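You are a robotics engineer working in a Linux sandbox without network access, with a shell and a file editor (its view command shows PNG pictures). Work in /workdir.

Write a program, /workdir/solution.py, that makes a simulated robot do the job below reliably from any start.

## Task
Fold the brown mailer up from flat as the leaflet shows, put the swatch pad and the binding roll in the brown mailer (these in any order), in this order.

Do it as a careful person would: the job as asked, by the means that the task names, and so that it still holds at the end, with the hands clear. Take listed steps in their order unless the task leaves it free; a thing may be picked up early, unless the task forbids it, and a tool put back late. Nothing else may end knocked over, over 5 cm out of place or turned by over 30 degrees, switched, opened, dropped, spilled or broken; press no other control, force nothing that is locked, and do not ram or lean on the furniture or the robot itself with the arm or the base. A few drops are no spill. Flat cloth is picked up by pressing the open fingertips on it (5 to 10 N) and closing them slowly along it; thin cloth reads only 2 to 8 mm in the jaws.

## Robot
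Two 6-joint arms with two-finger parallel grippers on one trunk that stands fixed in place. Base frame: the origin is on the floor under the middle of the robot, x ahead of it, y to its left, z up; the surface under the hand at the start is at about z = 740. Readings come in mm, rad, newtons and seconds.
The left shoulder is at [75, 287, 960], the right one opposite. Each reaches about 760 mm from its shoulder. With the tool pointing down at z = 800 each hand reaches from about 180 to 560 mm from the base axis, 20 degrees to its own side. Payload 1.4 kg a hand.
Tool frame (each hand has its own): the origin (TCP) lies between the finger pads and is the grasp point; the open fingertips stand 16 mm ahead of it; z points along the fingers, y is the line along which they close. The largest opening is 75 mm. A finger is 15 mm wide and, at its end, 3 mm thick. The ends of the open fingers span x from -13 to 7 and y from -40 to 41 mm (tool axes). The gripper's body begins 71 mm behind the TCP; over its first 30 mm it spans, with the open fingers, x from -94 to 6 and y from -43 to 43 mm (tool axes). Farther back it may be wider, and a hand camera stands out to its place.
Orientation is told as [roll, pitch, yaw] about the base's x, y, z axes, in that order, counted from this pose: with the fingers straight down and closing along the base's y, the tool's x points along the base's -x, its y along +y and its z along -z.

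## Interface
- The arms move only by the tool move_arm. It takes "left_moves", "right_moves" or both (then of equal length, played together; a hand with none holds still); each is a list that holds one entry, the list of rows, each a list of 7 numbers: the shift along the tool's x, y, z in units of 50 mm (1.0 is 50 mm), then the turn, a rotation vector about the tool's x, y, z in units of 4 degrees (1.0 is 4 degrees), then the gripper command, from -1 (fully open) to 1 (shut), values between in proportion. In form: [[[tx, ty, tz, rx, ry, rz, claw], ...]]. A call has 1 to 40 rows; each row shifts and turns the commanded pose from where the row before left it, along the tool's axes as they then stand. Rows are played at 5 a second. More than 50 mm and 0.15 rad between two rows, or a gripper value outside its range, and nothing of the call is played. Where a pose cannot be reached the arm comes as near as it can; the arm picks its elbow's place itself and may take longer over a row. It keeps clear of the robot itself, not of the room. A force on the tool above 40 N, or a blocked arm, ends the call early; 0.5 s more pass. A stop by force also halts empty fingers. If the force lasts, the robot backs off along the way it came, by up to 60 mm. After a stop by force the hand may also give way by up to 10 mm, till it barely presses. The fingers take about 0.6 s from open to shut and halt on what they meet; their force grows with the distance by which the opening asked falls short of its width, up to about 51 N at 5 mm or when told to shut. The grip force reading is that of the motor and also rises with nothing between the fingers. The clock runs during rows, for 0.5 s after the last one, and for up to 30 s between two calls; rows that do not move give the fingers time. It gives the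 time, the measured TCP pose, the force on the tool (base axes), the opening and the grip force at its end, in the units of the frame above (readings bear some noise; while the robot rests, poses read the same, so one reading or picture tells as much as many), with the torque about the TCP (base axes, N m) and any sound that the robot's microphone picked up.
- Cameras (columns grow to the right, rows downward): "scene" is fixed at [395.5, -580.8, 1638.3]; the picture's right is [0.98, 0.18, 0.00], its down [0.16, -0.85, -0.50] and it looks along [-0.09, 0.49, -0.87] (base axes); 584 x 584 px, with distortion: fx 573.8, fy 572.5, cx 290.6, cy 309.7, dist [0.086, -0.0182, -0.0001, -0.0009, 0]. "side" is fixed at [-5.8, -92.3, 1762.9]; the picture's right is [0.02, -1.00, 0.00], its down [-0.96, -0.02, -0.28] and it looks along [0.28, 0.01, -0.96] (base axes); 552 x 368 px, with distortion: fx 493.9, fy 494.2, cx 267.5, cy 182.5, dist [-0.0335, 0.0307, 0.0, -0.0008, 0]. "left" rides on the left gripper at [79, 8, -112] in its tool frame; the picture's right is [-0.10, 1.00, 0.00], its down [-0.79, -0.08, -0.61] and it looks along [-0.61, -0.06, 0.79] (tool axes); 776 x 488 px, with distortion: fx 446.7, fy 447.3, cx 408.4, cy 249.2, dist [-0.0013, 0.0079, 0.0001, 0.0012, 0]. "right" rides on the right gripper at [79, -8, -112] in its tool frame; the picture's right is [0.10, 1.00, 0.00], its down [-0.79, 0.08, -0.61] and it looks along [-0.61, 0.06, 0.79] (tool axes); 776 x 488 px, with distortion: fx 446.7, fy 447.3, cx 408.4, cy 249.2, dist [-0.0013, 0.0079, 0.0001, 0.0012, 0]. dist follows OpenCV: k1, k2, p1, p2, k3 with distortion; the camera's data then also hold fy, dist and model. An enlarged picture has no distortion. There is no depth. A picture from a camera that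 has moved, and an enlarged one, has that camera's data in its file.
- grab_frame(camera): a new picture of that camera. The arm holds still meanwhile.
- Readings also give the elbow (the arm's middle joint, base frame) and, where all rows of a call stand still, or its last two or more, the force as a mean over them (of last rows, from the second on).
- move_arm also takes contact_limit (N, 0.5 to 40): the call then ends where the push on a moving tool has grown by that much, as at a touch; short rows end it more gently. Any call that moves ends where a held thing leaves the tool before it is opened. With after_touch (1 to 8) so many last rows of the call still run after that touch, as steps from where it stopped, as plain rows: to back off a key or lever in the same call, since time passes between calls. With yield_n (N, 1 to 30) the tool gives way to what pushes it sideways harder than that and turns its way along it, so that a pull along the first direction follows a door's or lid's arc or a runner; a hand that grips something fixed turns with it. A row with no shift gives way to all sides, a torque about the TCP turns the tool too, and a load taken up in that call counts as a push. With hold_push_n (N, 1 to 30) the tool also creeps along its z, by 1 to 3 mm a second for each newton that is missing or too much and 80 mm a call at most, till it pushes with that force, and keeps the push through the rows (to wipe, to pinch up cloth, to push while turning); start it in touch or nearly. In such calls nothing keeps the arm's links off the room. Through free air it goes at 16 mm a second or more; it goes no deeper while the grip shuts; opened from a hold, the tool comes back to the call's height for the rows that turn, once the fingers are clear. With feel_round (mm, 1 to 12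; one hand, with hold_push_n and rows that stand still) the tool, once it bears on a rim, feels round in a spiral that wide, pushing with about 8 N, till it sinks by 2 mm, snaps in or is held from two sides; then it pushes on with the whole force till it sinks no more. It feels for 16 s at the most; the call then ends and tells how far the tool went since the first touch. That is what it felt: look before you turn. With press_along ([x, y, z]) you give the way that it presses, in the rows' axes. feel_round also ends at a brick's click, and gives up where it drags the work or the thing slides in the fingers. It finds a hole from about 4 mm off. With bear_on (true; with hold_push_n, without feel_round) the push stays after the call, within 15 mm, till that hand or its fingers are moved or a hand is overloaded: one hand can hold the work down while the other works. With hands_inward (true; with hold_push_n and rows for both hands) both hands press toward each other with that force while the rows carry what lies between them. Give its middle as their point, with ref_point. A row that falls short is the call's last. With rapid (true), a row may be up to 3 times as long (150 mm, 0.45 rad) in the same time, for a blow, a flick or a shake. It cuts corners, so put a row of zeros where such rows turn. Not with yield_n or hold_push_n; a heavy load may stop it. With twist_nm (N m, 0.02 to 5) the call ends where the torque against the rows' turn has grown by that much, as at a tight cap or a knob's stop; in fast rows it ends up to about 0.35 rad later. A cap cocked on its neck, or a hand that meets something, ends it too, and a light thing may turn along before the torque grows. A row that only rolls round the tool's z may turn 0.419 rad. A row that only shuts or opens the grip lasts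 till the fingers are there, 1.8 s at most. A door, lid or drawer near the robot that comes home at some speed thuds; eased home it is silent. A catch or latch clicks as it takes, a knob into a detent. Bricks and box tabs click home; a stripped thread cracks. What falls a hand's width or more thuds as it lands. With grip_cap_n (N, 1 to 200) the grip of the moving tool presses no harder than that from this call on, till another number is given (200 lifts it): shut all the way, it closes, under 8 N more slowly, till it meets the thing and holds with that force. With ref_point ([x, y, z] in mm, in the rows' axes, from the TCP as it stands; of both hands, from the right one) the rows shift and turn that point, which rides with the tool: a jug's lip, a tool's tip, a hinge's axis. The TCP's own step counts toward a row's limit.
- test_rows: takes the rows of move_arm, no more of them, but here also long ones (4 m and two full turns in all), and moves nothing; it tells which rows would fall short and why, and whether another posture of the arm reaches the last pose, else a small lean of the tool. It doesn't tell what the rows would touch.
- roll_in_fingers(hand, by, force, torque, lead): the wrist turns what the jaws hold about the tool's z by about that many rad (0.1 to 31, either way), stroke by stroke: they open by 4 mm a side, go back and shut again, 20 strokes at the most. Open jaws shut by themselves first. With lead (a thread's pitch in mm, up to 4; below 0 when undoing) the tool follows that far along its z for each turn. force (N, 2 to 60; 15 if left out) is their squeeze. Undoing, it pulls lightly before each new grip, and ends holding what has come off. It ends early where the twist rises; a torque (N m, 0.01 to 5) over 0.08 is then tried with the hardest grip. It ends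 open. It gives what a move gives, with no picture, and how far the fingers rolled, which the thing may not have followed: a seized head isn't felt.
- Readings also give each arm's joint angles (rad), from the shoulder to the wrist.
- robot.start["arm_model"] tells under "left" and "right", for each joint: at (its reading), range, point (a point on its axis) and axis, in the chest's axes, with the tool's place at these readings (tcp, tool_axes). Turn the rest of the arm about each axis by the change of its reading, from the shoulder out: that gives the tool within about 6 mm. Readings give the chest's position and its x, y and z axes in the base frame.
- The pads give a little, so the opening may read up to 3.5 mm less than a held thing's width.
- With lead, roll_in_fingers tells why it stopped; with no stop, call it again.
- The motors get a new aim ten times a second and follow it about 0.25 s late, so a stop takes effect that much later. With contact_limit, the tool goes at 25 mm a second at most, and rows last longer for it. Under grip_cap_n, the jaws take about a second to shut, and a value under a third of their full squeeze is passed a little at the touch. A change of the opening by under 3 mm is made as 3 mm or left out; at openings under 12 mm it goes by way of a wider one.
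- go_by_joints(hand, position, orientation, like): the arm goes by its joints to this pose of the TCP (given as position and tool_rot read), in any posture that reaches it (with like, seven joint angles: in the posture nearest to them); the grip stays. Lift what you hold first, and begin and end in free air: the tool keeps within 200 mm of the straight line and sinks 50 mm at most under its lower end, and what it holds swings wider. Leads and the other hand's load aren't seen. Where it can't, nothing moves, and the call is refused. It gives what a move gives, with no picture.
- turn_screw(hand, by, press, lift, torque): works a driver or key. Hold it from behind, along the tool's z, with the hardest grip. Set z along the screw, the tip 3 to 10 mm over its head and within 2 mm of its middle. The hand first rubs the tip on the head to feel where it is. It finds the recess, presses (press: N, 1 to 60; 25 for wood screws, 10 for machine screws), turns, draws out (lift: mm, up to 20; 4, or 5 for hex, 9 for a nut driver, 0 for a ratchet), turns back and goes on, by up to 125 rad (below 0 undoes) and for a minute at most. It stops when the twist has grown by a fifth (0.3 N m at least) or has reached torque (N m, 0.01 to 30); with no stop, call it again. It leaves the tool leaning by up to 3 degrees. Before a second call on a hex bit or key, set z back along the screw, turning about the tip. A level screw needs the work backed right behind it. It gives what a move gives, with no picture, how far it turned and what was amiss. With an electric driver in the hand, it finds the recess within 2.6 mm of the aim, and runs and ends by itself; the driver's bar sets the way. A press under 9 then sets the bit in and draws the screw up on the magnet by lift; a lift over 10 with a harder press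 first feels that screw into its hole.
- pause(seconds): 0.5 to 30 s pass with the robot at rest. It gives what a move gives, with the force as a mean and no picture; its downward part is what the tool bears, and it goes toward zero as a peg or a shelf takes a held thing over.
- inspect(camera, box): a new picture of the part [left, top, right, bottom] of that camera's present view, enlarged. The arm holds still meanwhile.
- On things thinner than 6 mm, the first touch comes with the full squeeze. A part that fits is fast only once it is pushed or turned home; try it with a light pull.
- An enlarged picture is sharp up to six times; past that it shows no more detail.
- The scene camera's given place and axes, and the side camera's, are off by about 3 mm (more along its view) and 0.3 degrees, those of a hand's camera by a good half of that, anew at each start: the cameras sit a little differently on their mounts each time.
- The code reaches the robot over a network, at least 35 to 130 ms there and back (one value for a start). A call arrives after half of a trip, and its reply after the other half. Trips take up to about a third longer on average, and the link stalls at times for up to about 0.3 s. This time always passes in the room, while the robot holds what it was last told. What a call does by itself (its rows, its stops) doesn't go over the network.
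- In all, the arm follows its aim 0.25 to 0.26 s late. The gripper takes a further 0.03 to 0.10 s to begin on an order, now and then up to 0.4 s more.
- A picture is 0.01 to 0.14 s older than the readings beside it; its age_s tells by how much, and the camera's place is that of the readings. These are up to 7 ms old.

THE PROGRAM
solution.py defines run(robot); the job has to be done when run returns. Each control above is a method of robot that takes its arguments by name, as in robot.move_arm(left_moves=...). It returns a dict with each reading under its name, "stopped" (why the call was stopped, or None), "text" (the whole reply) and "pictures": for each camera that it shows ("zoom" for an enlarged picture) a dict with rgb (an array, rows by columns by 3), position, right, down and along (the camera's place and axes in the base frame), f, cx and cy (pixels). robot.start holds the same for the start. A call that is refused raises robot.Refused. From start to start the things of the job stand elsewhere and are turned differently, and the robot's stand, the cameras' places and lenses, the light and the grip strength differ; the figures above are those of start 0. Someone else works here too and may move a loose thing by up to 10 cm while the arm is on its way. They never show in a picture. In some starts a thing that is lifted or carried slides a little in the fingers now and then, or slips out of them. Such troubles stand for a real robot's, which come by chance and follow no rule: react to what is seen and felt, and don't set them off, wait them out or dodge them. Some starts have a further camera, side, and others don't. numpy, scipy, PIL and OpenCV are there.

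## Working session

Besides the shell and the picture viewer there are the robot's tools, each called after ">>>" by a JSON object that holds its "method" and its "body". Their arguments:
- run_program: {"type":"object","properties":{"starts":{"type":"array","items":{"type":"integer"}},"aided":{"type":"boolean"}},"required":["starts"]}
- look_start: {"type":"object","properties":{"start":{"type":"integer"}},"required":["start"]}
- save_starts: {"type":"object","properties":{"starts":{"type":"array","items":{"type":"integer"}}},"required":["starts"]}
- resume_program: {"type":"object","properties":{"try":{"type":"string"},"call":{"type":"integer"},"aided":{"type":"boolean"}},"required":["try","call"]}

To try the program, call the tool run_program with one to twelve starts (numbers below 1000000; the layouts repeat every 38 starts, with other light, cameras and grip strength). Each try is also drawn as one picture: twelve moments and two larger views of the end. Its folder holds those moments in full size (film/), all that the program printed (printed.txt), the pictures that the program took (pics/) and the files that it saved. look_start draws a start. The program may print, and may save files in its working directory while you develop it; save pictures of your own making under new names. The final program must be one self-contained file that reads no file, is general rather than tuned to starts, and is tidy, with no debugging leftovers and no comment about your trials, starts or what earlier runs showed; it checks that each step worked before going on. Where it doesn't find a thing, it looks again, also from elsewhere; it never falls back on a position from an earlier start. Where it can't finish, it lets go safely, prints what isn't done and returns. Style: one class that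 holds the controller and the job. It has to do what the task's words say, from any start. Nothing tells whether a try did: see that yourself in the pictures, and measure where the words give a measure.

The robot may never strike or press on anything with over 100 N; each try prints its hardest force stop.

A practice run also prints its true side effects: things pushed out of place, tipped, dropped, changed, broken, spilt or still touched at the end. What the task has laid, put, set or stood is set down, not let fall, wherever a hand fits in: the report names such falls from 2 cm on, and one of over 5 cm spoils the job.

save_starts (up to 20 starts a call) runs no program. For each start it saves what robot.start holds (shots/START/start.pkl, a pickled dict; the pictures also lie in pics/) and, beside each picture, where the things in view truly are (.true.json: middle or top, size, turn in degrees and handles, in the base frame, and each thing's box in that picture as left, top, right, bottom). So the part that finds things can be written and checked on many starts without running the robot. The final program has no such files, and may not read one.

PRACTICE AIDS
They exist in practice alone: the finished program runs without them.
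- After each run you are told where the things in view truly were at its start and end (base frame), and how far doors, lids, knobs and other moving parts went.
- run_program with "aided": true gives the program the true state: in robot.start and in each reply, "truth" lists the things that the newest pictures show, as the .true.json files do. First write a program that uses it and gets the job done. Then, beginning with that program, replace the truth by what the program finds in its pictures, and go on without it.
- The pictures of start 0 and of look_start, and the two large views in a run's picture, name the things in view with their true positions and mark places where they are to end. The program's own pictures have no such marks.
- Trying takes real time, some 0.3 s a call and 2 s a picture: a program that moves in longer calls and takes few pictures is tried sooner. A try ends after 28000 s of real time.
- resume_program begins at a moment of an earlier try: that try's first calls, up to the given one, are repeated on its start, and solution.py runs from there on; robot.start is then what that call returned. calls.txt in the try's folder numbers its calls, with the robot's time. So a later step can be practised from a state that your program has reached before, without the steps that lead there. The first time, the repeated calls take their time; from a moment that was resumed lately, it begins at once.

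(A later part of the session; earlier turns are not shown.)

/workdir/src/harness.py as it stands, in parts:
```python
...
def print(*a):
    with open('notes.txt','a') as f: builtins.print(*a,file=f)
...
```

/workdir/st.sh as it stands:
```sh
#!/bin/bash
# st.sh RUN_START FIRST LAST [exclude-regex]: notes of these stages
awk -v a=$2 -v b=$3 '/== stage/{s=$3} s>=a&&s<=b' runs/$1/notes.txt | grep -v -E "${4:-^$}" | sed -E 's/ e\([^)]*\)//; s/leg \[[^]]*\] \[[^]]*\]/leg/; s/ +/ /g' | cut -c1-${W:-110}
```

```bash
cd /workdir && diff src_149/d_job.py src/d_job.py | head -120; sed -n '/def side_step/,/def bend_rim_up/p' src/d_job.py; sed -n '/def persist/,/^$/p' src/e_pack.py; grep -n "self.ease" -r src | head -20
```

```text
39c39
<         origin, axes, _ = self.frame(hand)
---
>         axes = self.frame(hand)[1]
287,288c287,288
<             u, z = blend(angle, [(10, -116, low), (20, -111, low + 5), (35, -103, 23), (52, -91, 35),
<                                  (70, -79, 41), (90, -64, 44), (105, -53, 42)])
---
>             u, z = blend(angle, [(10, -116, low), (20, -111, low + 5), (35, -103, 23),
>                                  (52, -91, 35), (70, -79, 41), (90, -64, 44), (105, -53, 42)])
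363c363,364
<     def side_step(self, hand, v, z, roll, opening, finger=0, push=(0, 0), shift=0, least=20, **more):
---
>     def side_step(self, hand, v, z, roll, opening, finger=0, push=(0, 0), shift=0, least=20,
>                   **more):
427c428,429
<             self.move(hand, self.side_step(hand, v, z, roll, opening, finger, push, speed=7, rows=3))
---
>             self.move(hand,
>                       self.side_step(hand, v, z, roll, opening, finger, push, speed=7, rows=3))
448c450,451
<         self.move(hand, step(185, 115, 45, self.opening[hand], -1), step(175, 66, 50, 66, -1, rows=4))
---
>         self.move(hand, step(185, 115, 45, self.opening[hand], -1),
>                   step(175, 66, 50, 66, -1, rows=4))
    def side_step(self, hand, v, z, roll, opening, finger=0, push=(0, 0), shift=0, least=20,
                  **more):
        """A step across a side wall, with the least lean toward the robot that the reach allows."""
        for lean in range(least, 52, 3):
            u = -15 + (lean - 14) / 2
            if self.room(hand, [Step((u, *spot), tool(0, 0, lean))
                                for spot in ((92, 66), (92, 10), (66, 66))]) > 15:
                break
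        return Step(vec(u + shift, v, z + 5.5 * np.sin(np.radians(lean))), tool(0, roll, lean),
                    opening, vec(0, *push), (0, finger * opening / 2, 16), **more)

    def bend_rim_up(self, hand):
    def persist(self, step, attempts=12):
        """Tries a step a few times; after a mishap the hands let go and look afresh."""
        self.clicks = 0
        for self.attempt in range(attempts):
            try:
                if self.attempt:
                    self.recover()
                    if self.table is not None:
                        self.review(HANDS[self.attempt % 2 == 0])
                return step()
            except (Trouble, ValueError, QhullError) as trouble:
                self.note(f'TROUBLE {trouble}')
                reason = trouble
        raise Trouble(reason)

src/d_job.py:132:                down -= max(self.bearing(hand) - 26 + self.ease, 0)
src/d_job.py:148:            down = 10 + np.clip(0.8 * (22 - self.ease - self.bearing(hand)), -6, 14)
src/d_job.py:151:            stood, down = standing(), regulated(down, 22 - self.ease)
src/b_arm.py:13:        self.attempt = self.clicks = self.caution = self.ease = 0
src/b_arm.py:209:        self.ease = min(self.ease + 2.5 * ('force' in stop), 7.5)
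```

```bash
cd /workdir && grep -n "def bend_rim_up" -A28 final_150.py; sed -n '/def move/,/def grip/p' src/b_arm.py
```

```text
1414:    def bend_rim_up(self, hand):
1415-        """Pushes a flat side's rim in and up till its top crease gives."""
1416-        def step(v, z, *push, **more):
1417-            return self.side_step(hand, v, z, 12, JAWS, 1, push or (0, 0), least=14, **more)
1418-
1419-        self.travel(hand, step(225, 90))
1420-        self.look(hand)
1421-        table, extra = max(self.land(hand, step(236, 0)), -3), 1.5 * (self.attempt % 3)
1422-        self.move(hand, step(236, table, 0, -6))
1423-        for _ in range(4):
1424-            self.move(hand, step(225, table, -11 - extra, -7, speed=2, rows=3))
1425-            if abs(self.bearing(hand) - 7) < 3:
1426-                break
1427-            table += (self.bearing(hand) - 7) / 5
1428-        low, shift = self.tip(hand)[2], 0
1429-        for z in (3, 6, 12, 22, 31, 38, 43, 47, 50, 53, 56):
1430-            v, force = 163 + np.sqrt(62 ** 2 - z ** 2), np.interp(z, (43, 50), (9, 6.5)) + extra
1431-            self.move(hand, step(v + shift, table + z, -force, 0, rows=2))
1432-            ahead = self.tip(hand, OUTER_TIP)[1] - v
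1433-            if ahead < shift - 2.1 * force or self.tip(hand)[2] > low + 45.5:
1434-                break
1435-            if z < 20:
1436-                shift = np.clip(ahead - 3, -20, 0)
1437-        self.wait(4)
1438-
1439-    def raise_side(self, hand, outer):
1440-        """Gets a fingertip under a side, close to its top crease, and swings the side up."""
1441-        def step(v, z, *push, roll=38, **more):
1442-            return self.side_step(hand, v, z, roll, JAWS, 1, push or (0, 0), least=14, **more)
    def move(self, hand, *steps, **options):
        self.play({hand: self.straight(hand, steps)}, **options)

    def grip(self, hand, opening, **options):
```

```bash
cd /workdir && ls -d src_* ; for d in $(ls -d src_* | sort -V | tail -4); do echo == $d; sed -n '/def bend_rim_up/,/def raise_side/p' $d/d_job.py | grep -v note; done; cat t147.py
```

```text
src_088
src_093
src_099
src_114
src_119
src_120
src_123
src_124
src_132
src_134
src_141
src_143
src_146
src_149
== src_141
== src_143
== src_146
== src_149
    def bend_rim_up(self, hand):
        """Pushes a flat side's rim in and up till its top crease gives."""
        def step(v, z, *push, **more):
            return self.side_step(hand, v, z, 12, JAWS, 1, push or (0, 0), least=14, **more)

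        self.travel(hand, step(225, 90))
        self.look(hand)
        table, extra = max(self.land(hand, step(236, 0)), -3), 1.5 * (self.attempt % 3)
        self.move(hand, step(236, table, 0, -6))
        for _ in range(4):
            self.move(hand, step(225, table, -11 - extra, -7, speed=2, rows=3))
            if abs(self.bearing(hand) - 7) < 3:
                break
            table += (self.bearing(hand) - 7) / 5
        low, shift = self.tip(hand)[2], 0
        for z in (3, 6, 12, 22, 31, 38, 43, 47, 50, 53, 56):
            v, force = 163 + np.sqrt(62 ** 2 - z ** 2), np.interp(z, (43, 50), (9, 6.5)) + extra
            self.move(hand, step(v + shift, table + z, -force, 0, rows=2))
            ahead = self.tip(hand, OUTER_TIP)[1] - v
            if ahead < shift - 2.1 * force or self.tip(hand)[2] > low + 45.5:
                break
            if z < 20:
                shift = np.clip(ahead - 3, -20, 0)
        self.wait(4)

    def raise_side(self, hand, outer):
import glob,re
for f in sorted(glob.glob('runs/14[1-6]*/notes.txt')+glob.glob('runs/134*/notes.txt')):
    T=open(f).read()
    if 'resumed' in T: continue
    st=re.split(r'== stage (\d+)',T);D={int(st[i]):st[i+1] for i in range(1,len(st),2)};out=[]
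    for k,c in((14,'L'),(19,'R')):
        if k+1 not in D: continue
        a={'o':0,'t':0,'i':0};up=None
        for l in D[k].split('\n'):
            for n,v in re.findall(rf' {c}([oti])=(-?\d+)',l): a[n]=int(v)
            if '] up:' in l: up=dict(a)
        out.append(f"{c} up{up['o']},{up['t']},{up['i']} rest{a['o']},{a['t']},{a['i']} x{D[k].count('TROUBLE')} next{D[k+1].count('TROUBLE')}".ljust(42))
    print(f[5:-10].ljust(13),*out)
```

```bash
cd /workdir && sed -n '/def raise_side/,/def trace/p' src_146/d_job.py; ls e14*.py e15*.py; sed -i "s#glob.glob('runs/14\[1-6\]\*/notes.txt')+glob.glob('runs/134\*/notes.txt')#glob.glob('runs/'+__import__('sys').argv[1]+'*/notes.txt')#" t147.py; python3 t147.py '14[1-9]'; python3 t147.py 151
```

```text
    def raise_side(self, hand, outer):
        """Bends a side up off the table by its rim, gets a finger under it and swings it up."""
        def step(v, z, roll, *push, **more):
            return self.side_step(hand, v, z, roll, JAWS, 1, push or (0, 0), least=14, **more)

        self.travel(hand, step(225, 90, 12))
        self.look(hand)
        table = max(self.land(hand, step(236, 0, 12)), -3)
        self.move(hand, step(236, table, 12, 0, -6))
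        for _ in range(4):
            self.move(hand, step(225, table, 12, -11, -7, speed=2, rows=3))
            self.note(f'rim {table:.1f}')
            if abs(self.bearing(hand) - 7) < 3:
                break
            table += (self.bearing(hand) - 7) / 5
        low = self.tip(hand)[2]
        for z in (4, 12, 22, 31, 38, 43, 47, 50, 53, 56):
            self.move(hand, step(163 + np.sqrt(62 ** 2 - z ** 2), table + z, 12,
                                 -max(9 - z / 16, 6.5), 0, rows=2))
            self.note(f'lift{z}')
            if self.tip(hand)[2] > low + 45.5:
                break
        self.wait(4)
        self.note('held')
        self.move(hand, step(222, 42, 20, speed=8), step(245, 35, 38, speed=10))
        self.note('free')
        table = self.level[hand] = self.land(hand, step(240, 0, 38))
        self.move(hand, step(238, table + 4, 38, rows=3), step(214, table + 4, 38, -2, 0, speed=4))
        self.note(f'under {table:.1f}')
        if self.tip(hand, (0, JAWS / 2, 16))[1] > 219:
            self.move(hand, step(238, table + 5, 38, speed=6))
            raise Trouble('the finger does not get under the side')
        self.move(hand, *(step(v, table + z, 38, speed=8)
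                          for v, z in ((211, 14), (195, 33), (176, 58), (143, 73), (104, 78))))
        self.note('up')
        self.wait(5)
        self.move(hand, step(150, 78, 38, speed=12), step(215, 60, 38, speed=14), step(235, 95, 38))
        self.angles.update({outer: 44, f'{hand} top': 10, f'{hand} inner': 4})

    def trace(self, hand, finger, *path):
e147.py
e149.py
e150.py
e151.py
141_start44   L up54,72,14 rest28,40,5 x0 next1          R up82,20,4 rest45,15,1 x0 next0          
141_start47   L up81,24,4 rest81,17,1 x0 next0           R up82,22,8 rest82,16,6 x0 next0          
141_start53   L up54,74,16 rest28,42,7 x0 next0          R up53,72,14 rest53,41,5 x0 next0         
141_start55   L up62,19,72 rest33,8,40 x0 next0          R up82,20,8 rest82,14,5 x0 next0          
141_start56   L up82,22,10 rest45,17,8 x0 next0          R up54,72,12 rest54,40,4 x0 next0         
141_start57  
141_start61  
141_start62   L up54,71,15 rest28,40,6 x0 next1          R up56,72,15 rest56,40,6 x0 next0         
141_start63   L up53,66,22 rest27,37,10 x0 next0         R up82,21,4 rest82,15,1 x0 next1          
141_start65   L up57,54,33 rest30,29,16 x0 next0        
141_start67   L up56,58,30 rest29,32,14 x0 next0         R up54,70,14 rest54,39,4 x0 next0         
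141_start68   L up54,65,24 rest54,36,11 x0 next0         R up50,76,12 rest50,42,4 x0 next1         
143_start55  
143_start56  
143_start57   L up57,68,16 rest57,38,6 x0 next0          R up55,73,10 rest55,41,1 x2 next0         
143_start61   L up57,69,14 rest30,38,6 x0 next0          R up53,72,13 rest53,40,4 x0 next0         
143_start70   L up55,52,38 rest29,28,19 x0 next0         R up82,21,8 rest82,16,5 x1 next0          
143_start71   L up55,70,14 rest29,39,6 x0 next0          R up82,16,6 rest82,12,4 x1 next0          
143_start72   L up54,75,14 rest54,42,4 x0 next0          R up57,71,11 rest57,40,1 x0 next0         
143_start73   L up82,24,4 rest82,18,1 x1 next0           R up74,35,5 rest74,23,1 x2 next0          
143_start74   L up57,69,15 rest30,38,6 x0 next0          R up55,72,13 rest55,40,4 x0 next0         
143_start75   L up56,72,11 rest29,40,1 x0 next0          R up53,71,14 rest53,39,5 x0 next0         
146_start107  L up54,73,14 rest28,41,6 x0 next1          R up49,77,11 rest49,44,1 x0 next0         
146_start112  L up52,74,14 rest52,41,4 x0 next0          R up53,72,11 rest53,40,1 x0 next0         
146_start114  L up51,72,14 rest51,40,4 x0 next0          R up52,68,20 rest52,38,9 x0 next0         
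146_start119  L up48,76,15 rest48,43,4 x0 next0          R up8,46,5 rest8,46,5 x4 next12           
146_start122  L up86,10,18 rest47,8,15 x0 next0          R up84,14,3 rest84,10,1 x8 next0          
146_start125  L up56,67,16 rest29,37,8 x0 next1          R up54,74,13 rest54,41,5 x0 next2         
146_start127  L up82,23,4 rest44,17,1 x0 next0           R up82,25,4 rest82,19,1 x0 next0          
146_start132  L up82,24,6 rest45,18,4 x0 next0           R up82,22,9 rest82,16,6 x1 next0          
146_start142  L up55,72,13 rest28,40,5 x0 next0          R up83,17,10 rest83,13,8 x0 next0         
146_start55   L up83,20,11 rest45,15,9 x0 next0          R up55,76,10 rest55,43,1 x0 next0         Traceback (most recent call last):
  File "/workdir/t147.py", line 12, in <module>
    out.append(f"{c} up{up['o']},{up['t']},{up['i']} rest{a['o']},{a['t']},{a['i']} x{D[k].count('TROUBLE')} next{D[k+1].count('TROUBLE')}".ljust(42))
                        ~~^^^^^
TypeError: 'NoneType' object is not subscriptable
```

```bash
cd /workdir && cat > t152.py <<'E'
import glob,re,sys
for f in sorted(glob.glob('runs/'+sys.argv[1]+'*/notes.txt')):
    T=open(f).read()
    st=re.split(r'== stage (\d+)',T);D={int(st[i]):st[i+1] for i in range(1,len(st),2)};out=[]
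    for k,c in((14,'L'),(19,'R')):
        if k not in D: continue
        a={'o':0,'t':0,'i':0};up=dict(a);held=dict(a)
        for l in D[k].split('\n'):
            for n,v in re.findall(rf' {c}([oti])=(-?\d+)',l): a[n]=int(v)
            if '] up108:' in l or '] up:' in l: up=dict(a)
            if '] held:' in l: held=dict(a)
        out.append(f"{c} held{held['o']},{held['t']},{held['i']} up{up['o']},{up['t']},{up['i']} rest{a['o']},{a['t']},{a['i']} x{D[k].count('TROUBLE')} next{D.get(k+1,'').count('TROUBLE')}".ljust(52))
    print(f[5:-10].ljust(13),*out)
E
python3 t152.py '14[6-9]'; python3 t152.py 151; cat e147.py e149.py | head -120
```

```text
146_start107  L held0,38,16 up54,73,14 rest28,41,6 x0 next1        R held1,39,15 up49,77,11 rest49,44,1 x0 next0       
146_start112  L held0,34,15 up52,74,14 rest52,41,4 x0 next0        R held0,35,15 up53,72,11 rest53,40,1 x0 next0       
146_start114  L held0,38,15 up51,72,14 rest51,40,4 x0 next0        R held6,31,21 up52,68,20 rest52,38,9 x0 next0       
146_start119  L held0,34,15 up48,76,15 rest48,43,4 x0 next0        R held10,51,5 up8,46,5 rest8,46,5 x4 next12         
146_start122  L held0,18,31 up86,10,18 rest47,8,15 x0 next0        R held8,22,14 up84,14,3 rest84,10,1 x8 next0        
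146_start125  L held0,35,19 up56,67,16 rest29,37,8 x0 next1        R held0,39,15 up54,74,13 rest54,41,5 x0 next2       
146_start127  L held0,36,14 up82,23,4 rest44,17,1 x0 next0         R held0,38,14 up82,25,4 rest82,19,1 x0 next0        
146_start132  L held0,36,15 up82,24,6 rest45,18,4 x0 next0         R held0,33,16 up82,22,9 rest82,16,6 x1 next0        
146_start142  L held0,35,15 up55,72,13 rest28,40,5 x0 next0        R held0,27,19 up83,17,10 rest83,13,8 x0 next0       
146_start55   L held0,32,20 up83,20,11 rest45,15,9 x0 next0        R held0,39,14 up55,76,10 rest55,43,1 x0 next0       
147_start122  R held0,0,0 up58,13,83 rest58,5,46 x2 next0         
148_start119  R held10,32,18 up88,19,10 rest88,16,8 x0 next0      
149_start122  R held0,13,44 up84,6,25 rest84,4,22 x0 next0        
151_start230  L held0,16,42 up86,8,24 rest86,6,21 x0 next0         R held0,16,42 up88,8,23 rest88,5,21 x0 next0        
151_start231  L held0,7,56 up90,4,32 rest90,1,29 x0 next0          R held2,18,53 up83,10,32 rest83,7,28 x0 next0       
151_start240  L held0,19,37 up87,11,21 rest48,8,19 x0 next0        R held4,14,57 up82,10,48 rest82,4,32 x0 next2       
151_start242  L held0,16,41 up89,7,22 rest89,5,21 x0 next2         R held0,13,52 up85,8,31 rest85,4,27 x0 next1        
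from ed import *
between('d_job.py','    def raise_side(self, hand, outer):','    def trace(self','''    def bend_rim_up(self, hand):
        """Pushes a flat side's rim in and up till its top crease gives; tells how far in it lay."""
        def step(v, z, *push, **more):
            return self.side_step(hand, v, z, 12, JAWS, 1, push or (0, 0), least=14, **more)

        self.travel(hand, step(225, 90))
        self.look(hand)
        table = max(self.land(hand, step(236, 0)), -3)
        self.move(hand, step(236, table, 0, -6))
        for _ in range(4):
            self.move(hand, step(225, table, -11, -7, speed=2, rows=3))
            self.note(f'rim {table:.1f}')
            if abs(self.bearing(hand) - 7) < 3:
                break
            table += (self.bearing(hand) - 7) / 5
        low, shift = self.tip(hand)[2], 0
        for z in (4, 6, 12, 22, 31, 38, 43, 47, 50, 53, 56):
            v = 163 + np.sqrt(62 ** 2 - z ** 2)
            self.move(hand, step(v + shift, table + z, -max(9 - z / 16, 6.5), 0, rows=2))
            ahead = self.tip(hand, OUTER_TIP)[1] - v
            self.note(f'lift{z} {ahead:.0f}')
            if ahead < min(shift - 17, -22):
                return shift * (z > 6)
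            if self.tip(hand)[2] > low + 45.5:
                break
            shift = np.clip(ahead, -18, 0) if z < 20 else shift
        self.wait(4)
        self.note('held')
        return shift

    def raise_side(self, hand, outer):
        """Gets a fingertip under a side, close to its top crease, and swings the side up."""
        def step(v, z, *push, roll=38, **more):
            return self.side_step(hand, v, z, roll, JAWS, 1, push or (0, 0), least=14, **more)

        shift = self.bend_rim_up(hand)
        self.move(hand, step(222, min(self.tip(hand, OUTER_TIP)[2], 42), roll=20, speed=8),
                  step(245, 35, speed=10))
        self.note('free')
        table = self.level[hand] = self.land(hand, step(240, 0))
        self.move(hand, step(238, table + 4, rows=3), step(214, table + 4, -2, 0, speed=4))
        self.note(f'under {table:.1f}')
        if self.tip(hand, OUTER_TIP)[1] > 219:
            self.move(hand, step(238, table + 5, speed=6))
            raise Trouble('the finger does not get under the side')
        for v, z, *push in ((196, 10, -2, 0), (178, 22, -3, 1), (168, 37, -3, 2), (152, 53, -3, 1),
                            (130, 65, -3, 0), (108, 70, -3, 0)):
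            self.move(hand, step(v + 0.7 * shift, table + z, *push, speed=6))
            self.note(f'up{v}')
        self.wait(5)
        self.move(hand, step(150, 74, speed=12), step(205, 72, speed=14), step(235, 100))
        self.angles.update({outer: 44, f'{hand} top': 28, f'{hand} inner': 7})

''')
sub('a_head.py',"TIP = (0, 0, 16)\n","TIP, OUTER_TIP = (0, 0, 16), (0, JAWS / 2, 16)\n")
sub('e_pack.py','''        for weight, area in zip((4, 0.4), (needed, *wanted)):
            costs += weight * self.rate_spots(name, poses, cKDTree(area + 12 * UP), 16)
''','''        needed = np.vstack([card_points(self.pose, self.angles), *areas[:1]])
        for weight, area in zip((4, 0.4), (needed, *areas[1:])):
            costs += weight * self.rate_spots(name, poses, cKDTree(area + 12 * UP), 16)
        costs[costs > 900] = np.inf
''')
sub('e_pack.py','''    def free_spots(self, name, wish, needed, *wanted):
        """The poses near a wished place at which a thing is out of the way, each with its cost."""''','''    def free_spots(self, name, wish, *areas):
        """Poses with their costs: near a wished place, off the mailer and off these areas."""''')
sub('e_pack.py',"self.free_spots(name, self.pose - (60, 230, 0), card_points(self.pose, self.angles))","self.free_spots(name, self.pose - (60, 230, 0))")
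from ed import *
between('d_job.py','    def bend_rim_up(self, hand):','        self.note(\'free\')','''    def bend_rim_up(self, hand):
        """Pushes a flat side's rim in and up till its top crease gives."""
        def step(v, z, *push, **more):
            return self.side_step(hand, v, z, 12, JAWS, 1, push or (0, 0), least=14, **more)

        self.travel(hand, step(225, 90))
        self.look(hand)
        table, extra = max(self.land(hand, step(236, 0)), -3), 1.5 * (self.attempt % 3)
        self.move(hand, step(236, table, 0, -6))
        for _ in range(4):
            self.move(hand, step(225, table, -11 - extra, -7, speed=2, rows=3))
            self.note(f'rim {table:.1f}')
            if abs(self.bearing(hand) - 7) < 3:
                break
            table += (self.bearing(hand) - 7) / 5
        low, shift = self.tip(hand)[2], 0
        for z in (3, 6, 12, 22, 31, 38, 43, 47, 50, 53, 56):
            v, force = 163 + np.sqrt(62 ** 2 - z ** 2), np.interp(z, (43, 50), (9, 6.5)) + extra
            self.move(hand, step(v + shift, table + z, -force, 0, rows=2))
            ahead = self.tip(hand, OUTER_TIP)[1] - v
            self.note(f'lift{z} {ahead:.0f}')
            if ahead < shift - 2.1 * force or self.tip(hand)[2] > low + 45.5:
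                break
            if z < 20:
                shift = np.clip(ahead - 3, -20, 0)
        self.wait(4)
        self.note('held')

    def raise_side(self, hand, outer):
        """Gets a fingertip under a side, close to its top crease, and swings the side up."""
        def step(v, z, *push, roll=38, **more):
            return self.side_step(hand, v, z, roll, JAWS, 1, push or (0, 0), least=14, **more)

        self.bend_rim_up(hand)
        self.move(hand, step(222, np.clip(self.tip(hand, OUTER_TIP)[2], 8, 42), roll=20, speed=8),
                  step(245, 35, speed=10))
''')
sub('d_job.py',"step(v + 0.7 * shift, table + z, *push, speed=6)","step(v, table + z, *push, speed=6)")
sub('d_job.py',"f'{hand} top': 28, f'{hand} inner': 7})","f'{hand} top': 20, f'{hand} inner': 7})")
sub('d_job.py',"        self.look(hand, *[crease] * bool(crease), anywhere=True)\n","        self.look(hand, *[crease] * bool(crease), *[f'{hand} top'] * ('outer' in crease),\n                  anywhere=True)\n")
sub('b_arm.py',"self.clicks = self.caution = self.ease = 0","self.attempt = self.clicks = self.caution = self.ease = 0")
sub('e_pack.py',"""        for attempt in range(attempts):
            try:
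                if attempt:
                    self.recover()
                    if self.table is not None:
                        self.review(HANDS[attempt % 2 == 0])
""","""        for self.attempt in range(attempts):
            try:
                if self.attempt:
                    self.recover()
                    if self.table is not None:
```

```bash
cd /workdir && W=150 ./st.sh 146_start127 14 15 'lift|held|up|,|pinch|slide|press' | head -90
```

```text
== stage 14 at 857.9
== stage 15 at 908.6
```

```bash
cd /workdir && W=150 ./st.sh 151_start242 14 15 'lift|held|up|,|pinch|slide|press' | head -120
```

```text
== stage 14 at 765.4
== stage 15 at 820.1
```

```bash
cd /workdir && cat st.sh; W=150 ./st.sh 146_start127 14 15 'saw|leg|true' | head -70
```

```text
#!/bin/bash
# st.sh RUN_START FIRST LAST [exclude-regex]: notes of these stages
awk -v a=$2 -v b=$3 '/== stage/{s=$3} s>=a&&s<=b' runs/$1/notes.txt | grep -v -E "${4:-^$}" | sed -E 's/ e\([^)]*\)//; s/leg \[[^]]*\] \[[^]]*\]/leg/; s/ +/ /g' | cut -c1-${W:-110}
== stage 14 at 857.9
[859] look61 n213 a0.96 Lo:0/0: l(-71,220,150) F(1,0,0) g75/0 
[862] look62 n54 a1.00 : l(-14,187,100) F(2,0,0) g75/0 
[871] rim 0.9: l(-15,187,11) F(-2,11,13) g75/0 
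[872] rim 2.1: l(-15,187,11) F(1,10,7) g75/0 
[873] lift4: l(-15,187,15) F(0,8,-1) g75/0 Lo=2 
[874] lift12: l(-15,186,23) F(0,6,0) g75/0 Lt=3 Li=3 
[875] lift22: l(-15,184,33) F(0,7,0) g75/0 Lo=4 Lt=7 Li=6 
[876] lift31: l(-15,180,43) F(1,8,0) g75/0 Lt=11 Li=10 
[877] lift38: l(-15,177,50) F(1,7,2) g75/0 Lt=14 Li=14 
[878] lift43: l(-15,173,54) F(0,6,1) g75/0 Lt=20 
[879] lift47: l(-15,168,58) F(0,5,1) g75/0 Lo=2 Lt=30 
[884] held: l(-15,166,58) F(0,5,1) g75/0 Lo=0 Lt=36 
[886] free: l(-14,217,59) F(2,1,-2) g75/0 Lt=14 Li=-0 
[894] under 2.0: l(-15,182,31) F(-1,0,0) g75/0 
[898] up: l(-15,77,102) F(-3,2,1) g75/0 Lo=82 Lt=23 Li=4 
[909] look63 n165 a0.95 Lo:45/44: l(-69,221,149) F(2,1,1) g75/0 Lo=44 Lt=17 Li=1 
== stage 15 at 908.6
[911] look64 n164 a0.95 : l(-69,221,149) F(1,0,0) g75/0 
[917] 160,50: l(-13,163,48) F(1,0,-1) g13/0 
[918] 128,56: l(-13,127,60) F(0,3,6) g13/1 Lo=74 
[920] 108,63: l(-13,111,65) F(-1,2,5) g13/0 Lo=90 
[921] 103,63: l(-13,109,65) F(-3,9,12) g12/0 Lfe=105 Lt=36 Lbe=106 
[922] 100,60: l(-12,105,62) F(-2,9,21) g12/0 Lfe=107 Lt=90 Lbe=107 
[923] 98,58: l(-12,105,61) F(-3,5,26) g12/0 Lt=97 Li=-1 
[928] held: l(-12,105,61) F(-3,6,25) g12/0 
[929] 108,66: l(-13,114,66) F(1,0,-1) g12/0 Lfe=94 Lo=82 Lt=60 Lbe=92 
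[930] 103,66: l(-14,95,70) F(-1,1,0) g12/0 Lo=90 Lt=64 Li=2 
[932] 110,76: l(-13,117,76) F(0,1,-1) g13/0 Lo=70 Lt=62 
[934] 175,85: l(-13,182,83) F(1,0,0) g13/0 Lo=52 Lt=56 
[938] 150,66: l(-12,172,43) F(1,1,-1) g66/0 
[939] 122,74: l(-14,143,52) F(2,1,-1) g66/0 Lo=61 
[941] 104,77: l(-14,122,58) F(1,0,0) g59/0 Lo=74 Lt=58 
[942] 86,76: l(-14,101,63) F(0,1,2) g50/0 Lo=83 Lt=62 
[943] 68,70: l(-14,86,60) F(0,2,1) g47/0 Lo=90 Lt=73 
[944] 67,59: l(-13,85,53) F(-1,1,0) g44/0 Lt=90 Li=5 
[946] 69,43: l(-12,87,42) F(1,2,4) g37/1 Lt=99 Li=22 
[947] 73,30: l(-11,89,33) F(-1,2,2) g34/1 Li=42 
[948] 85,23: l(-11,96,29) F(-3,1,8) g21/6 Lfe=91 Lt=98 Li=62 
[953] pinch: l(-11,98,30) F(0,2,8) g11/27 Lt=69 Li=108 
[957] regrip: l(-11,99,31) F(1,1,2) g9/24 Lfe=90 Li=111 Lbe=90 
[958] slide26: l(-12,101,28) F(-2,2,27) g9/25 Lt=81 Li=100 CLICKCLICK
[972] press14: l(-11,100,65) F(-2,1,17) g0/42 Lt=88 Li=92 
[973] press22: l(-10,99,64) F(-2,-1,25) g0/43 Lt=94 Li=87 
[977] look65 n170 a0.93 : l(-71,221,150) F(0,0,0) g0/42 
```

```bash
cd /workdir && W=150 ./st.sh 151_start242 14 15 'saw|leg|true' | head -120
```

```text
== stage 14 at 765.4
[766] look56 n211 a0.98 Lo:0/0 Lt:-0/-0: l(-70,218,150) F(0,-1,0) g75/0 
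[769] look57 n49 a0.86 : l(-14,189,100) F(1,0,0) g75/0 
[778] rim 1.5: l(-14,189,12) F(-2,12,10) g75/0 
[779] lift3 1: l(-15,189,13) F(0,9,0) g75/1 
[780] lift6 1: l(-15,189,16) F(0,10,-1) g75/0 Lo=2 
[781] lift12 1: l(-15,188,22) F(-1,11,-1) g75/0 Lt=3 Li=3 
[782] lift22 1: l(-15,186,31) F(-1,10,1) g75/0 Lt=9 Li=9 
[783] lift31 1: l(-15,181,41) F(0,9,1) g75/0 Lo=-0 Lt=16 Li=16 back=88 
[784] lift38 0: l(-15,176,49) F(1,9,2) g75/0 Li=25 
[785] lift43 -1: l(-15,170,54) F(-1,9,5) g75/0 Li=33 
[786] lift47 -1: l(-15,166,58) F(0,7,4) g75/0 Li=39 
[791] held: l(-15,165,58) F(-1,7,4) g75/0 Li=41 
[793] free: l(-15,215,60) F(-1,-2,0) g75/0 Lt=3 Li=19 
[801] under 2.2: l(-16,180,33) F(1,1,0) g75/0 
[803] up196: l(-16,163,38) F(2,2,-1) g75/0 Lo=5 Lt=7 Li=24 
[804] up178: l(-15,145,50) F(-1,3,-1) g75/0 Lo=14 Lt=9 Li=28 
[806] up168: l(-15,137,63) F(-2,2,0) g75/0 Lo=27 Li=26 
[807] up152: l(-14,120,81) F(1,3,0) g75/0 Lo=48 Li=24 
[809] up130: l(-15,97,93) F(1,3,-1) g75/0 Lo=70 Lt=7 Li=22 
[810] up108: l(-15,75,99) F(0,2,0) g75/0 Lo=89 
[820] look58 n209 a0.98 Lo:48/89 Lt:19/5: l(-68,220,151) F(2,1,0) g75/0 Lt=5 Li=21 
== stage 15 at 820.1
[823] look59 n200 a0.98 : l(-68,219,150) F(1,0,0) g75/0 
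[828] 160,50: l(-13,162,50) F(1,1,0) g13/0 Lo=49 
[830] 128,56: l(-12,124,62) F(1,3,5) g13/1 Lo=80 
[831] 108,63: l(-13,112,65) F(-1,5,8) g13/0 Lo=90 
[832] 103,63: l(-12,111,66) F(-1,13,18) g12/0 Lbe=111 Lt=16 Lfe=110 
[833] 100,60: l(-13,111,64) F(-3,13,32) g12/0 
[836] TROUBLE a move ended early (stopped in row 3 (left hand): the force on the tool passed its limit at 42 N (the readings are from after the stop);
[849] look60 n164 a0.99 : l(-57,228,150) F(1,1,0) g13/0 M[-3 -3 0] 
[860] hold: r(28,32,17) F(-8,4,26) g50/0 M[3 1 0] 
[861] look61 n181 a0.94 : l(-72,219,150) F(1,1,0) g13/0 H(-6,-7,27) 
[866] 160,50: l(-13,163,49) F(0,1,0) g13/0 
[868] 128,56: l(-14,126,61) F(1,3,6) g13/1 Lo=78 H(-6,-6,27) 
[869] 108,63: l(-14,113,65) F(-2,5,8) g13/0 Lo=90 H(-7,-6,28) 
[870] 103,63: l(-14,111,66) F(-4,14,19) g12/0 Lbe=105 Lt=17 Lfe=117 H(-7,-6,27) 
[871] 100,60: l(-14,111,64) F(-5,12,33) g12/0 
[874] TROUBLE a move ended early (stopped in row 3 (left hand): the force on the tool passed its limit at 42 N (the readings are from after the stop);
[887] look62 n185 a0.98 : r(-61,210,149) F(2,-1,1) g50/0 
[898] hold: r(29,32,16) F(-7,5,28) g50/0 M[4 5 0] 
[898] look63 n184 a0.98 : l(-73,216,150) F(1,1,-1) g13/0 H(-7,-5,28) 
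[904] 160,50: l(-13,163,49) F(0,1,0) g13/0 H(-7,-6,27) 
[905] 128,56: l(-13,125,61) F(-2,2,4) g13/1 Lo=80 H(-6,-6,28) 
[907] 108,63: l(-14,113,65) F(-4,6,10) g13/0 Lo=91 Lbe=93 Lt=8 Lfe=97 
[908] 103,63: l(-13,112,66) F(-4,14,20) g12/0 Lbe=102 Lt=19 Lfe=117 H(-7,-6,28) 
[909] 100,60: l(-11,107,63) F(-3,9,25) g12/0 Lt=82 Li=16 
[910] 98,58: l(-12,106,62) F(-3,6,28) g12/0 Lt=84 Li=13 H(-6,-6,27) 
[915] held: l(-12,106,62) F(-2,6,28) g12/0 Lbe=100 Lt=88 Lfe=109 H(-7,-6,27) 
[916] 108,66: l(-12,113,67) F(2,0,0) g13/0 Lo=84 Lbe=92 Lt=55 Li=16 Lfe=94 H(-7,-6,27) 
[917] 103,66: l(-13,97,69) F(0,3,3) g13/1 Lo=90 Lt=58 Li=19 
[919] 110,76: l(-12,116,76) F(1,-1,1) g13/0 Lo=70 Lt=54 H(-6,-7,27) 
[921] 175,85: l(-12,181,84) F(-2,-1,1) g13/0 Lo=52 Lt=50 
[925] 150,66: l(-12,171,43) F(1,1,-1) g66/0 H(-6,-6,27) 
[926] 122,74: l(-13,141,53) F(2,2,-2) g63/0 Lo=60 H(-6,-6,28) 
[928] 104,77: l(-13,120,59) F(1,2,-1) g57/0 Lo=71 Lt=52 Li=20 
[929] 86,76: l(-13,100,63) F(2,1,-1) g50/0 Lo=78 Lt=57 Li=22 
[931] 68,70: l(-13,88,58) F(-1,4,0) g44/2 Lo=90 Lt=61 Li=24 
[932] 67,59: l(-13,86,53) F(-1,2,0) g44/1 Lt=74 Li=27 H(-6,-5,27) 
[933] 69,43: l(-13,89,41) F(-2,2,3) g35/1 Lt=94 Li=34 H(-6,-7,27) 
[934] 73,30: l(-12,90,33) F(-1,3,4) g32/2 Lt=98 Li=45 back=86 
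[936] brush: l(-12,96,27) F(1,0,0) g22/2 Lo=89 Lbe=90 Lt=93 Li=69 Lfe=90 
[938] 85,23: l(-12,96,26) F(-1,1,3) g22/2 
[942] pinch: l(-10,100,25) F(2,3,10) g8/57 Lt=70 Li=110 
[946] regrip: l(-10,103,25) F(-1,1,1) g9/24 Lt=73 Li=108 Rbe=90 
[947] slide26: l(-8,103,25) F(0,-2,25) g9/25 Lt=81 Li=99 CLICKCLICK
[960] press14: l(-10,98,66) F(1,0,17) g0/44 Lt=94 Li=87 back=88 
[961] press22: l(-10,97,65) F(-2,0,24) g0/42 
[966] look64 n168 a1.00 : l(-73,217,149) F(0,0,-1) g0/43 
```

```bash
cd /workdir && cat > t153.py <<'E'
import glob,re,sys
import numpy as np
rows=[]
for f in sorted(glob.glob('runs/13[2-9]*/notes.txt')+glob.glob('runs/14*/notes.txt')+glob.glob('runs/15*/notes.txt')):
    T=open(f).read()
    st=re.split(r'== stage (\d+)',T);D={int(st[i]):st[i+1] for i in range(1,len(st),2)}
    for k,c in((14,'L'),(19,'R')):
        if k not in D: continue
        a={'o':0,'t':0,'i':0};L={};first=True
        for l in D[k].split('\n'):
            for n,v in re.findall(rf' {c}([oti])=(-?\d+)',l): a[n]=int(v)
            m=re.search(r'\] lift(\d+)[^:]*: [lr]\((-?\d+),(-?\d+),(-?\d+)\).*?F\((-?\d+),(-?\d+),(-?\d+)\)',l)
            if m: L[int(m[1])]=[int(x) for x in m.groups()[1:]]+[a['t'],a['i'],a['o']]
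            if ('] held:' in l or '] free:' in l) and L:
                if 12 in L:
                    Fs=[abs(L[z][4]) for z in (22,31,38,43) if z in L]
                    rows.append((L[12][1],f[5:-10],c,' '.join(f'{abs(L[z][4])}' for z in sorted(L)),' '.join(f'{L[z][6]}/{L[z][7]}' for z in sorted(L) if z>20),dict(a)))
                L={}
for r in sorted(rows): print(r[0],r[1].ljust(13),r[2],r[3].ljust(28),r[4].ljust(44),r[5]['o'],r[5]['t'],r[5]['i'])
E
python3 t153.py | cut -c1-125
```

```text
162 146_start119  R 0 1 0 0 0 1 0                45/5 45/5 45/5 48/5 51/5                     11 51 5
162 146_start119  R 1 0 0 1 0 0 0                42/4 42/4 45/4 47/5 50/5                     10 50 5
163 146_start119  R 1 1 1 0 0 0 0                45/5 45/5 45/5 48/5 51/5                     10 51 5
171 149_start122  R 5 10 10 9 8 8 8 8            8/8 14/15 14/23 14/32 14/41                  0 13 44
172 147_start122  R 3 9 7 6 8 7 0 0              6/6 11/11 14/14 2/-2 2/-2                    0 2 -2
173 146_start122  R 3 2 4 4 1 0 0                4/4 7/6 0/0 0/0 0/0                          0 0 0
173 146_start122  R 3 3 3 4 4 0 1                4/4 7/6 8/8 0/0 0/0                          0 0 0
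173 146_start122  R 4 3 4 3 5 5 3 4              8/4 11/6 14/9 15/11 17/13 22/14              8 22 14
174 146_start122  R 2 2 4 6 5 5 0                4/4 6/6 8/8 11/11 0/0                        0 0 0
174 146_start122  R 2 3 5 6 1 0                  5/4 7/6 0/0 0/0                              0 0 0
174 146_start122  R 3 3 4 3 1 0                  4/4 7/6 0/0 0/0                              0 0 0
174 146_start122  R 3 4 4 5 0 2                  4/4 7/6 0/0 0/0                              0 0 0
174 146_start122  R 4 2 4 4 3 6 1                4/3 6/6 9/8 11/10 0/0                        1 0 0
174 146_start122  R 4 4 3 5 4 5 6 5              4/4 7/6 9/8 11/10 13/13 16/14                9 16 14
176 134_start8    R 3 3 4 4 4 4 6 5              12/5 14/7 17/10 18/11 22/13 25/13            9 25 13
177 134_start8    R 4 3 5 5 4 5 6 6              4/4 8/7 10/9 13/12 15/14 18/14               9 18 14
179 143_start72   R 5 6 6 5 6 5 7 5              5/4 8/7 11/10 14/13 17/15 30/15              1 36 15
180 143_start71   R 7 6 4 6 5 5 5                11/6 15/9 18/12 21/14 25/14                  8 25 14
180 151_start240  R 7 10 8 9 9 9 4               7/7 14/14 16/24 16/55                        4 14 57
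181 134_start2    R 6 4 6 6 5 6 6                6/6 9/9 13/12 15/14 22/14                    8 22 14
181 151_start230  R 4 11 9 8 10 8 7 6            10/10 16/16 16/24 16/33 16/39                0 16 42
181 151_start231  R 7 9 9 9 9 3 3                7/7 15/15 18/32 18/51                        2 18 53
182 134_start12   R 5 6 7 7 7 7 7 5              4/4 9/8 12/11 14/13 21/15 37/15              0 37 15
182 134_start21   R 4 5 7 3 7 7 6                12/6 16/8 20/11 24/14 31/14                  5 34 14
183 134_start21   R 5 4 4 9 8 8 1                5/5 9/8 12/12 14/14 4/-1                     0 4 -1
183 141_start44   R 5 6 5 8 6 3 6                6/6 10/10 13/12 16/15 27/15                  4 32 15
183 143_start71   R 6 5 7 7 6 6 0                6/5 10/9 12/12 14/14 3/-1                    0 3 -1
183 143_start73   R 7 8 5 7 7 1 1                5/5 9/9 12/12 0/0 0/0                        1 0 0
183 146_start55   R 6 7 8 5 7 5 7 4              6/5 8/8 12/11 14/14 22/14 39/14              0 39 14
184 134_start16   R 4 6 5 6 6 6 5 4              6/6 10/9 13/13 15/14 26/14 40/14             0 40 14
184 141_start55   R 7 5 5 7 6 7 5                5/5 9/9 12/11 14/14 25/16                    2 32 16
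184 141_start63   R 4 6 5 7 7 8 6                5/5 10/9 13/12 17/15 29/15                   4 32 15
184 143_start61   R 5 7 6 7 7 5 6                5/5 10/9 13/12 16/15 28/15                   0 34 15
184 143_start73   R 5 5 4 6 7 7 6 5              5/4 8/8 12/11 14/13 18/15 33/15              1 39 15
184 143_start73   R 6 6 3 6 7 6 2                5/5 9/9 12/12 15/14 -1/-1                    1 -1 -1
185 141_start56   R 7 6 6 6 8 6 6 5              6/6 10/9 13/12 16/15 28/15 40/15             0 40 15
186 134_start26   R 7 7 7 7 6 7 6                7/6 10/10 13/13 20/15 34/17                  0 34 17
186 134_start4    R 5 7 8 8 7 6 8                6/6 10/10 14/14 21/14 34/16                  0 34 16
186 134_start8    L 8 6 6 8 7 6 4                6/6 11/10 14/14 24/14 32/14                  3 37 14
186 141_start47   L 8 6 6 7 8 7 5                7/7 10/10 14/14 20/14 33/14                  1 36 14
186 141_start53   R 8 6 7 8 7 7 5 5              5/5 10/10 13/12 16/15 31/15 38/15            0 38 15
186 141_start67   R 7 8 7 5 7 6 4                6/6 11/11 14/14 22/15 34/15                  0 34 15
186 143_start70   R 7 8 7 7 6 5                  14/8 20/13 23/15 32/15                       6 32 15
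186 143_start74   R 6 8 6 6 6 6 5                6/5 10/10 14/13 18/15 34/15                  0 34 15
186 143_start75   R 6 8 5 6 7 7 4                6/6 11/10 15/14 26/16 35/16                  1 35 16
186 146_start107  R 6 7 6 7 7 6 6 5              6/6 10/10 14/13 17/15 31/15 39/15            1 39 15
186 146_start112  R 7 6 9 8 6 6 5                7/6 11/10 14/13 22/15 35/15                  0 35 15
186 146_start125  R 7 7 4 7 6 8 7 6              6/5 10/9 12/12 15/15 32/15 39/15             0 39 15
186 146_start127  L 8 6 7 8 7 6 5                7/6 11/10 14/14 20/14 30/14                  0 36 14
186 146_start127  R 7 6 7 7 7 5 5 7              6/6 11/10 14/14 19/14 32/14 38/14            0 38 14
186 151_start240  L 8 10 9 8 9 8 8 5             9/8 15/15 19/23 19/31 19/37                  0 19 37
186 151_start242  R 7 9 10 10 9 9 9 6            10/10 16/16 16/28 16/37 16/46                0 13 52
187 133_start7    R 8 7 6 7 7 7 6                6/6 10/10 14/13 18/15 33/15                  0 33 15
187 134_start10   R 5 6 6 8 7 0                  7/7 10/10 14/13 0/-1                         1 0 -1
187 134_start10   R 6 8 5 7 7 6 5 5              7/6 10/9 14/13 20/15 34/15 40/15             0 40 15
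187 134_start14   R 6 6 6 6 7 7 4                7/7 11/11 15/14 22/14 37/14                  0 37 14
187 134_start8    L 6 8 0 1 1 0                  1/1 1/1 1/1 1/1                              2 1 1
187 141_start44   L 6 8 7 8 7 6 5                8/8 12/12 14/14 28/16 36/16                  1 36 16
187 141_start47   R 7 8 7 7 7 6 5                6/6 10/10 14/14 22/16 32/16                  0 32 16
187 141_start68   L 8 6 6 7 7 6 8                7/7 11/11 14/14 23/19 26/24                  0 26 24
187 143_start70   R 7 7 7 7 7 6 1                6/6 10/10 14/14 22/16 4/0                    0 4 0
187 143_start73   L 7 6 7 6 6 7 5                8/7 12/11 15/14 19/14 32/14                  0 37 14
187 146_start107  L 6 8 8 6 7 6 6 7              7/6 10/9 14/13 22/16 32/16 38/16             0 38 16
187 151_start230  L 7 9 10 10 7 8 8 6            11/12 16/17 16/25 16/33 16/40                0 16 42
188 134_start12   L 7 7 7 7 9 7 5                8/7 10/10 10/10 16/15 28/15                  0 37 15
188 143_start57   R 7 6 7 7 1 1 0                9/7 14/12 1/-2 1/-2 1/-2                     1 1 -2
188 143_start57   R 9 8 7 8 0 0                  8/7 13/12 0/-1 0/-1                          1 0 -1
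188 143_start72   L 7 8 7 7 7 6 4                7/7 12/12 16/15 27/15 37/15                  1 37 15
188 143_start73   L 7 6 7 6 6 1                  6/6 11/11 15/15 0/0                          1 0 0
188 146_start114  L 7 7 8 6 7 6 5                8/8 11/10 15/15 26/15 38/15                  0 38 15
188 146_start132  R 8 7 7 8 7 5 6                6/6 11/10 14/14 23/16 33/16                  0 33 16
188 146_start142  R 6 7 9 5 8 6 7                7/6 10/10 13/13 21/17 27/19                  0 27 19
188 151_start242  L 9 10 11 10 9 9 9 7           9/9 16/16 16/25 16/33 16/39                  0 16 41
189 134_start10   L 8 7 7 8 8 5 4                8/7 10/10 15/14 27/19 34/19                  0 34 19
189 134_start2    L 9 8 7 7 8 5 5                8/7 11/10 17/15 24/15 37/15                  0 37 15
189 141_start63   L 9 8 8 8 6 6 7                6/6 10/10 15/15 25/19 30/23                  0 30 23
189 141_start68   R 8 8 7 8 6 6 4                6/5 10/10 14/14 23/14 37/16                  0 44 16
189 143_start57   R 9 6 8 7 7 6 7                10/7 15/11 20/15 30/15 37/15                 1 37 15
189 143_start61   L 7 6 6 7 7 6 6                7/7 11/11 15/15 26/16 35/16                  1 35 16
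189 143_start74   L 9 9 8 7 7 6 7                7/7 11/11 16/15 27/17 33/17                  0 33 17
189 146_start119  L 9 7 7 9 9 6 5                8/8 11/10 11/10 16/15 34/15                  0 34 15
189 146_start119  R 8 8 7 7 8 6 5                6/6 11/11 15/15 24/15 33/16                  0 33 16
189 146_start142  L 8 6 8 6 7 6 4                8/7 11/11 15/15 24/15 35/15                  0 35 15
190 134_start3    R 9 7 8 7 7 9 8                7/7 11/11 16/15 23/21 23/26                  0 23 26
190 143_start57   L 9 8 8 8 7 6 6                7/7 12/12 21/16 28/16 33/17                  0 33 17
190 143_start75   L 8 8 7 7 7 5 6                8/8 12/12 17/15 31/15 37/15                  0 37 15
190 146_start112  L 10 8 8 9 7 7 6               8/8 10/10 15/15 25/15 34/15                  0 34 15
190 146_start132  L 7 8 7 10 10 6 6              7/7 11/10 11/10 21/15 36/15                  0 36 15
191 134_start26   L 8 7 8 9 8 7 7                7/6 12/11 18/16 25/16 29/21                  0 29 21
191 141_start62   L 7 8 8 7 7 5 6                8/8 13/13 19/15 28/15 34/17                  0 34 17
191 141_start62   R 8 8 8 8 7 6 6                7/7 12/12 16/15 27/15 34/17                  0 36 17
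191 141_start67   L 8 7 8 7 7 7 7                8/8 13/13 20/18 20/22 22/28                  0 22 28
191 146_start114  R 9 8 6 7 7 6 3                7/7 11/11 15/15 23/19 29/21                  6 31 21
191 148_start119  R 8 8 7 8 7 7 3 3              7/7 12/12 17/15 24/18 32/20                  10 32 18
192 134_start4    L 7 8 9 10 7 5 6               9/8 9/8 15/15 29/16 36/16                    0 36 16
192 141_start56   L 8 7 8 9 6 7 5                8/7 12/12 18/15 28/18 33/18                  0 33 18
192 143_start71   L 6 7 7 8 6 6 6                9/8 13/13 20/16 29/16 36/16                  0 36 16
192 146_start125  L 9 8 8 8 7 7 7                8/7 13/13 21/17 28/17 35/19                  0 35 19
193 134_start3    L 9 8 9 10 7 6 7               8/8 10/9 15/15 29/15 36/16                   0 36 16
193 146_start122  L 8 8 8 8 8 7 8                8/8 14/14 18/18 18/26 18/31                  0 18 31
194 134_start14   L 11 10 8 8 6 7 7              9/9 14/13 22/19 22/25 23/33                  0 23 33
194 141_start53   L 8 9 8 11 6 5 7               8/8 8/8 17/15 29/17 34/17                    0 34 17
194 146_start55   L 9 10 9 11 7 7 7              8/8 11/10 22/17 28/17 32/20                  0 32 20
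194 151_start231  L 10 9 11 11 11 9 8 6          11/11 15/18 15/29 12/40 12/50                0 7 56
195 141_start65   L 8 8 9 7 6 6 7                8/8 14/14 23/19 24/24 24/30                  0 24 30
196 134_start21   L 9 11 9 8 8 6 5               10/10 16/17 19/25 19/33 19/40                0 17 44
196 143_start70   L 9 9 7 5 6 7 6                10/10 16/15 22/19 22/25 22/34                1 22 34
197 134_start16   L 10 9 9 9 5 7 5               9/9 16/16 21/21 21/28 21/36                  0 21 36
197 141_start55   L 10 9 10 9 7 7 6              11/11 16/17 16/26 16/32 16/40                0 16 43
```

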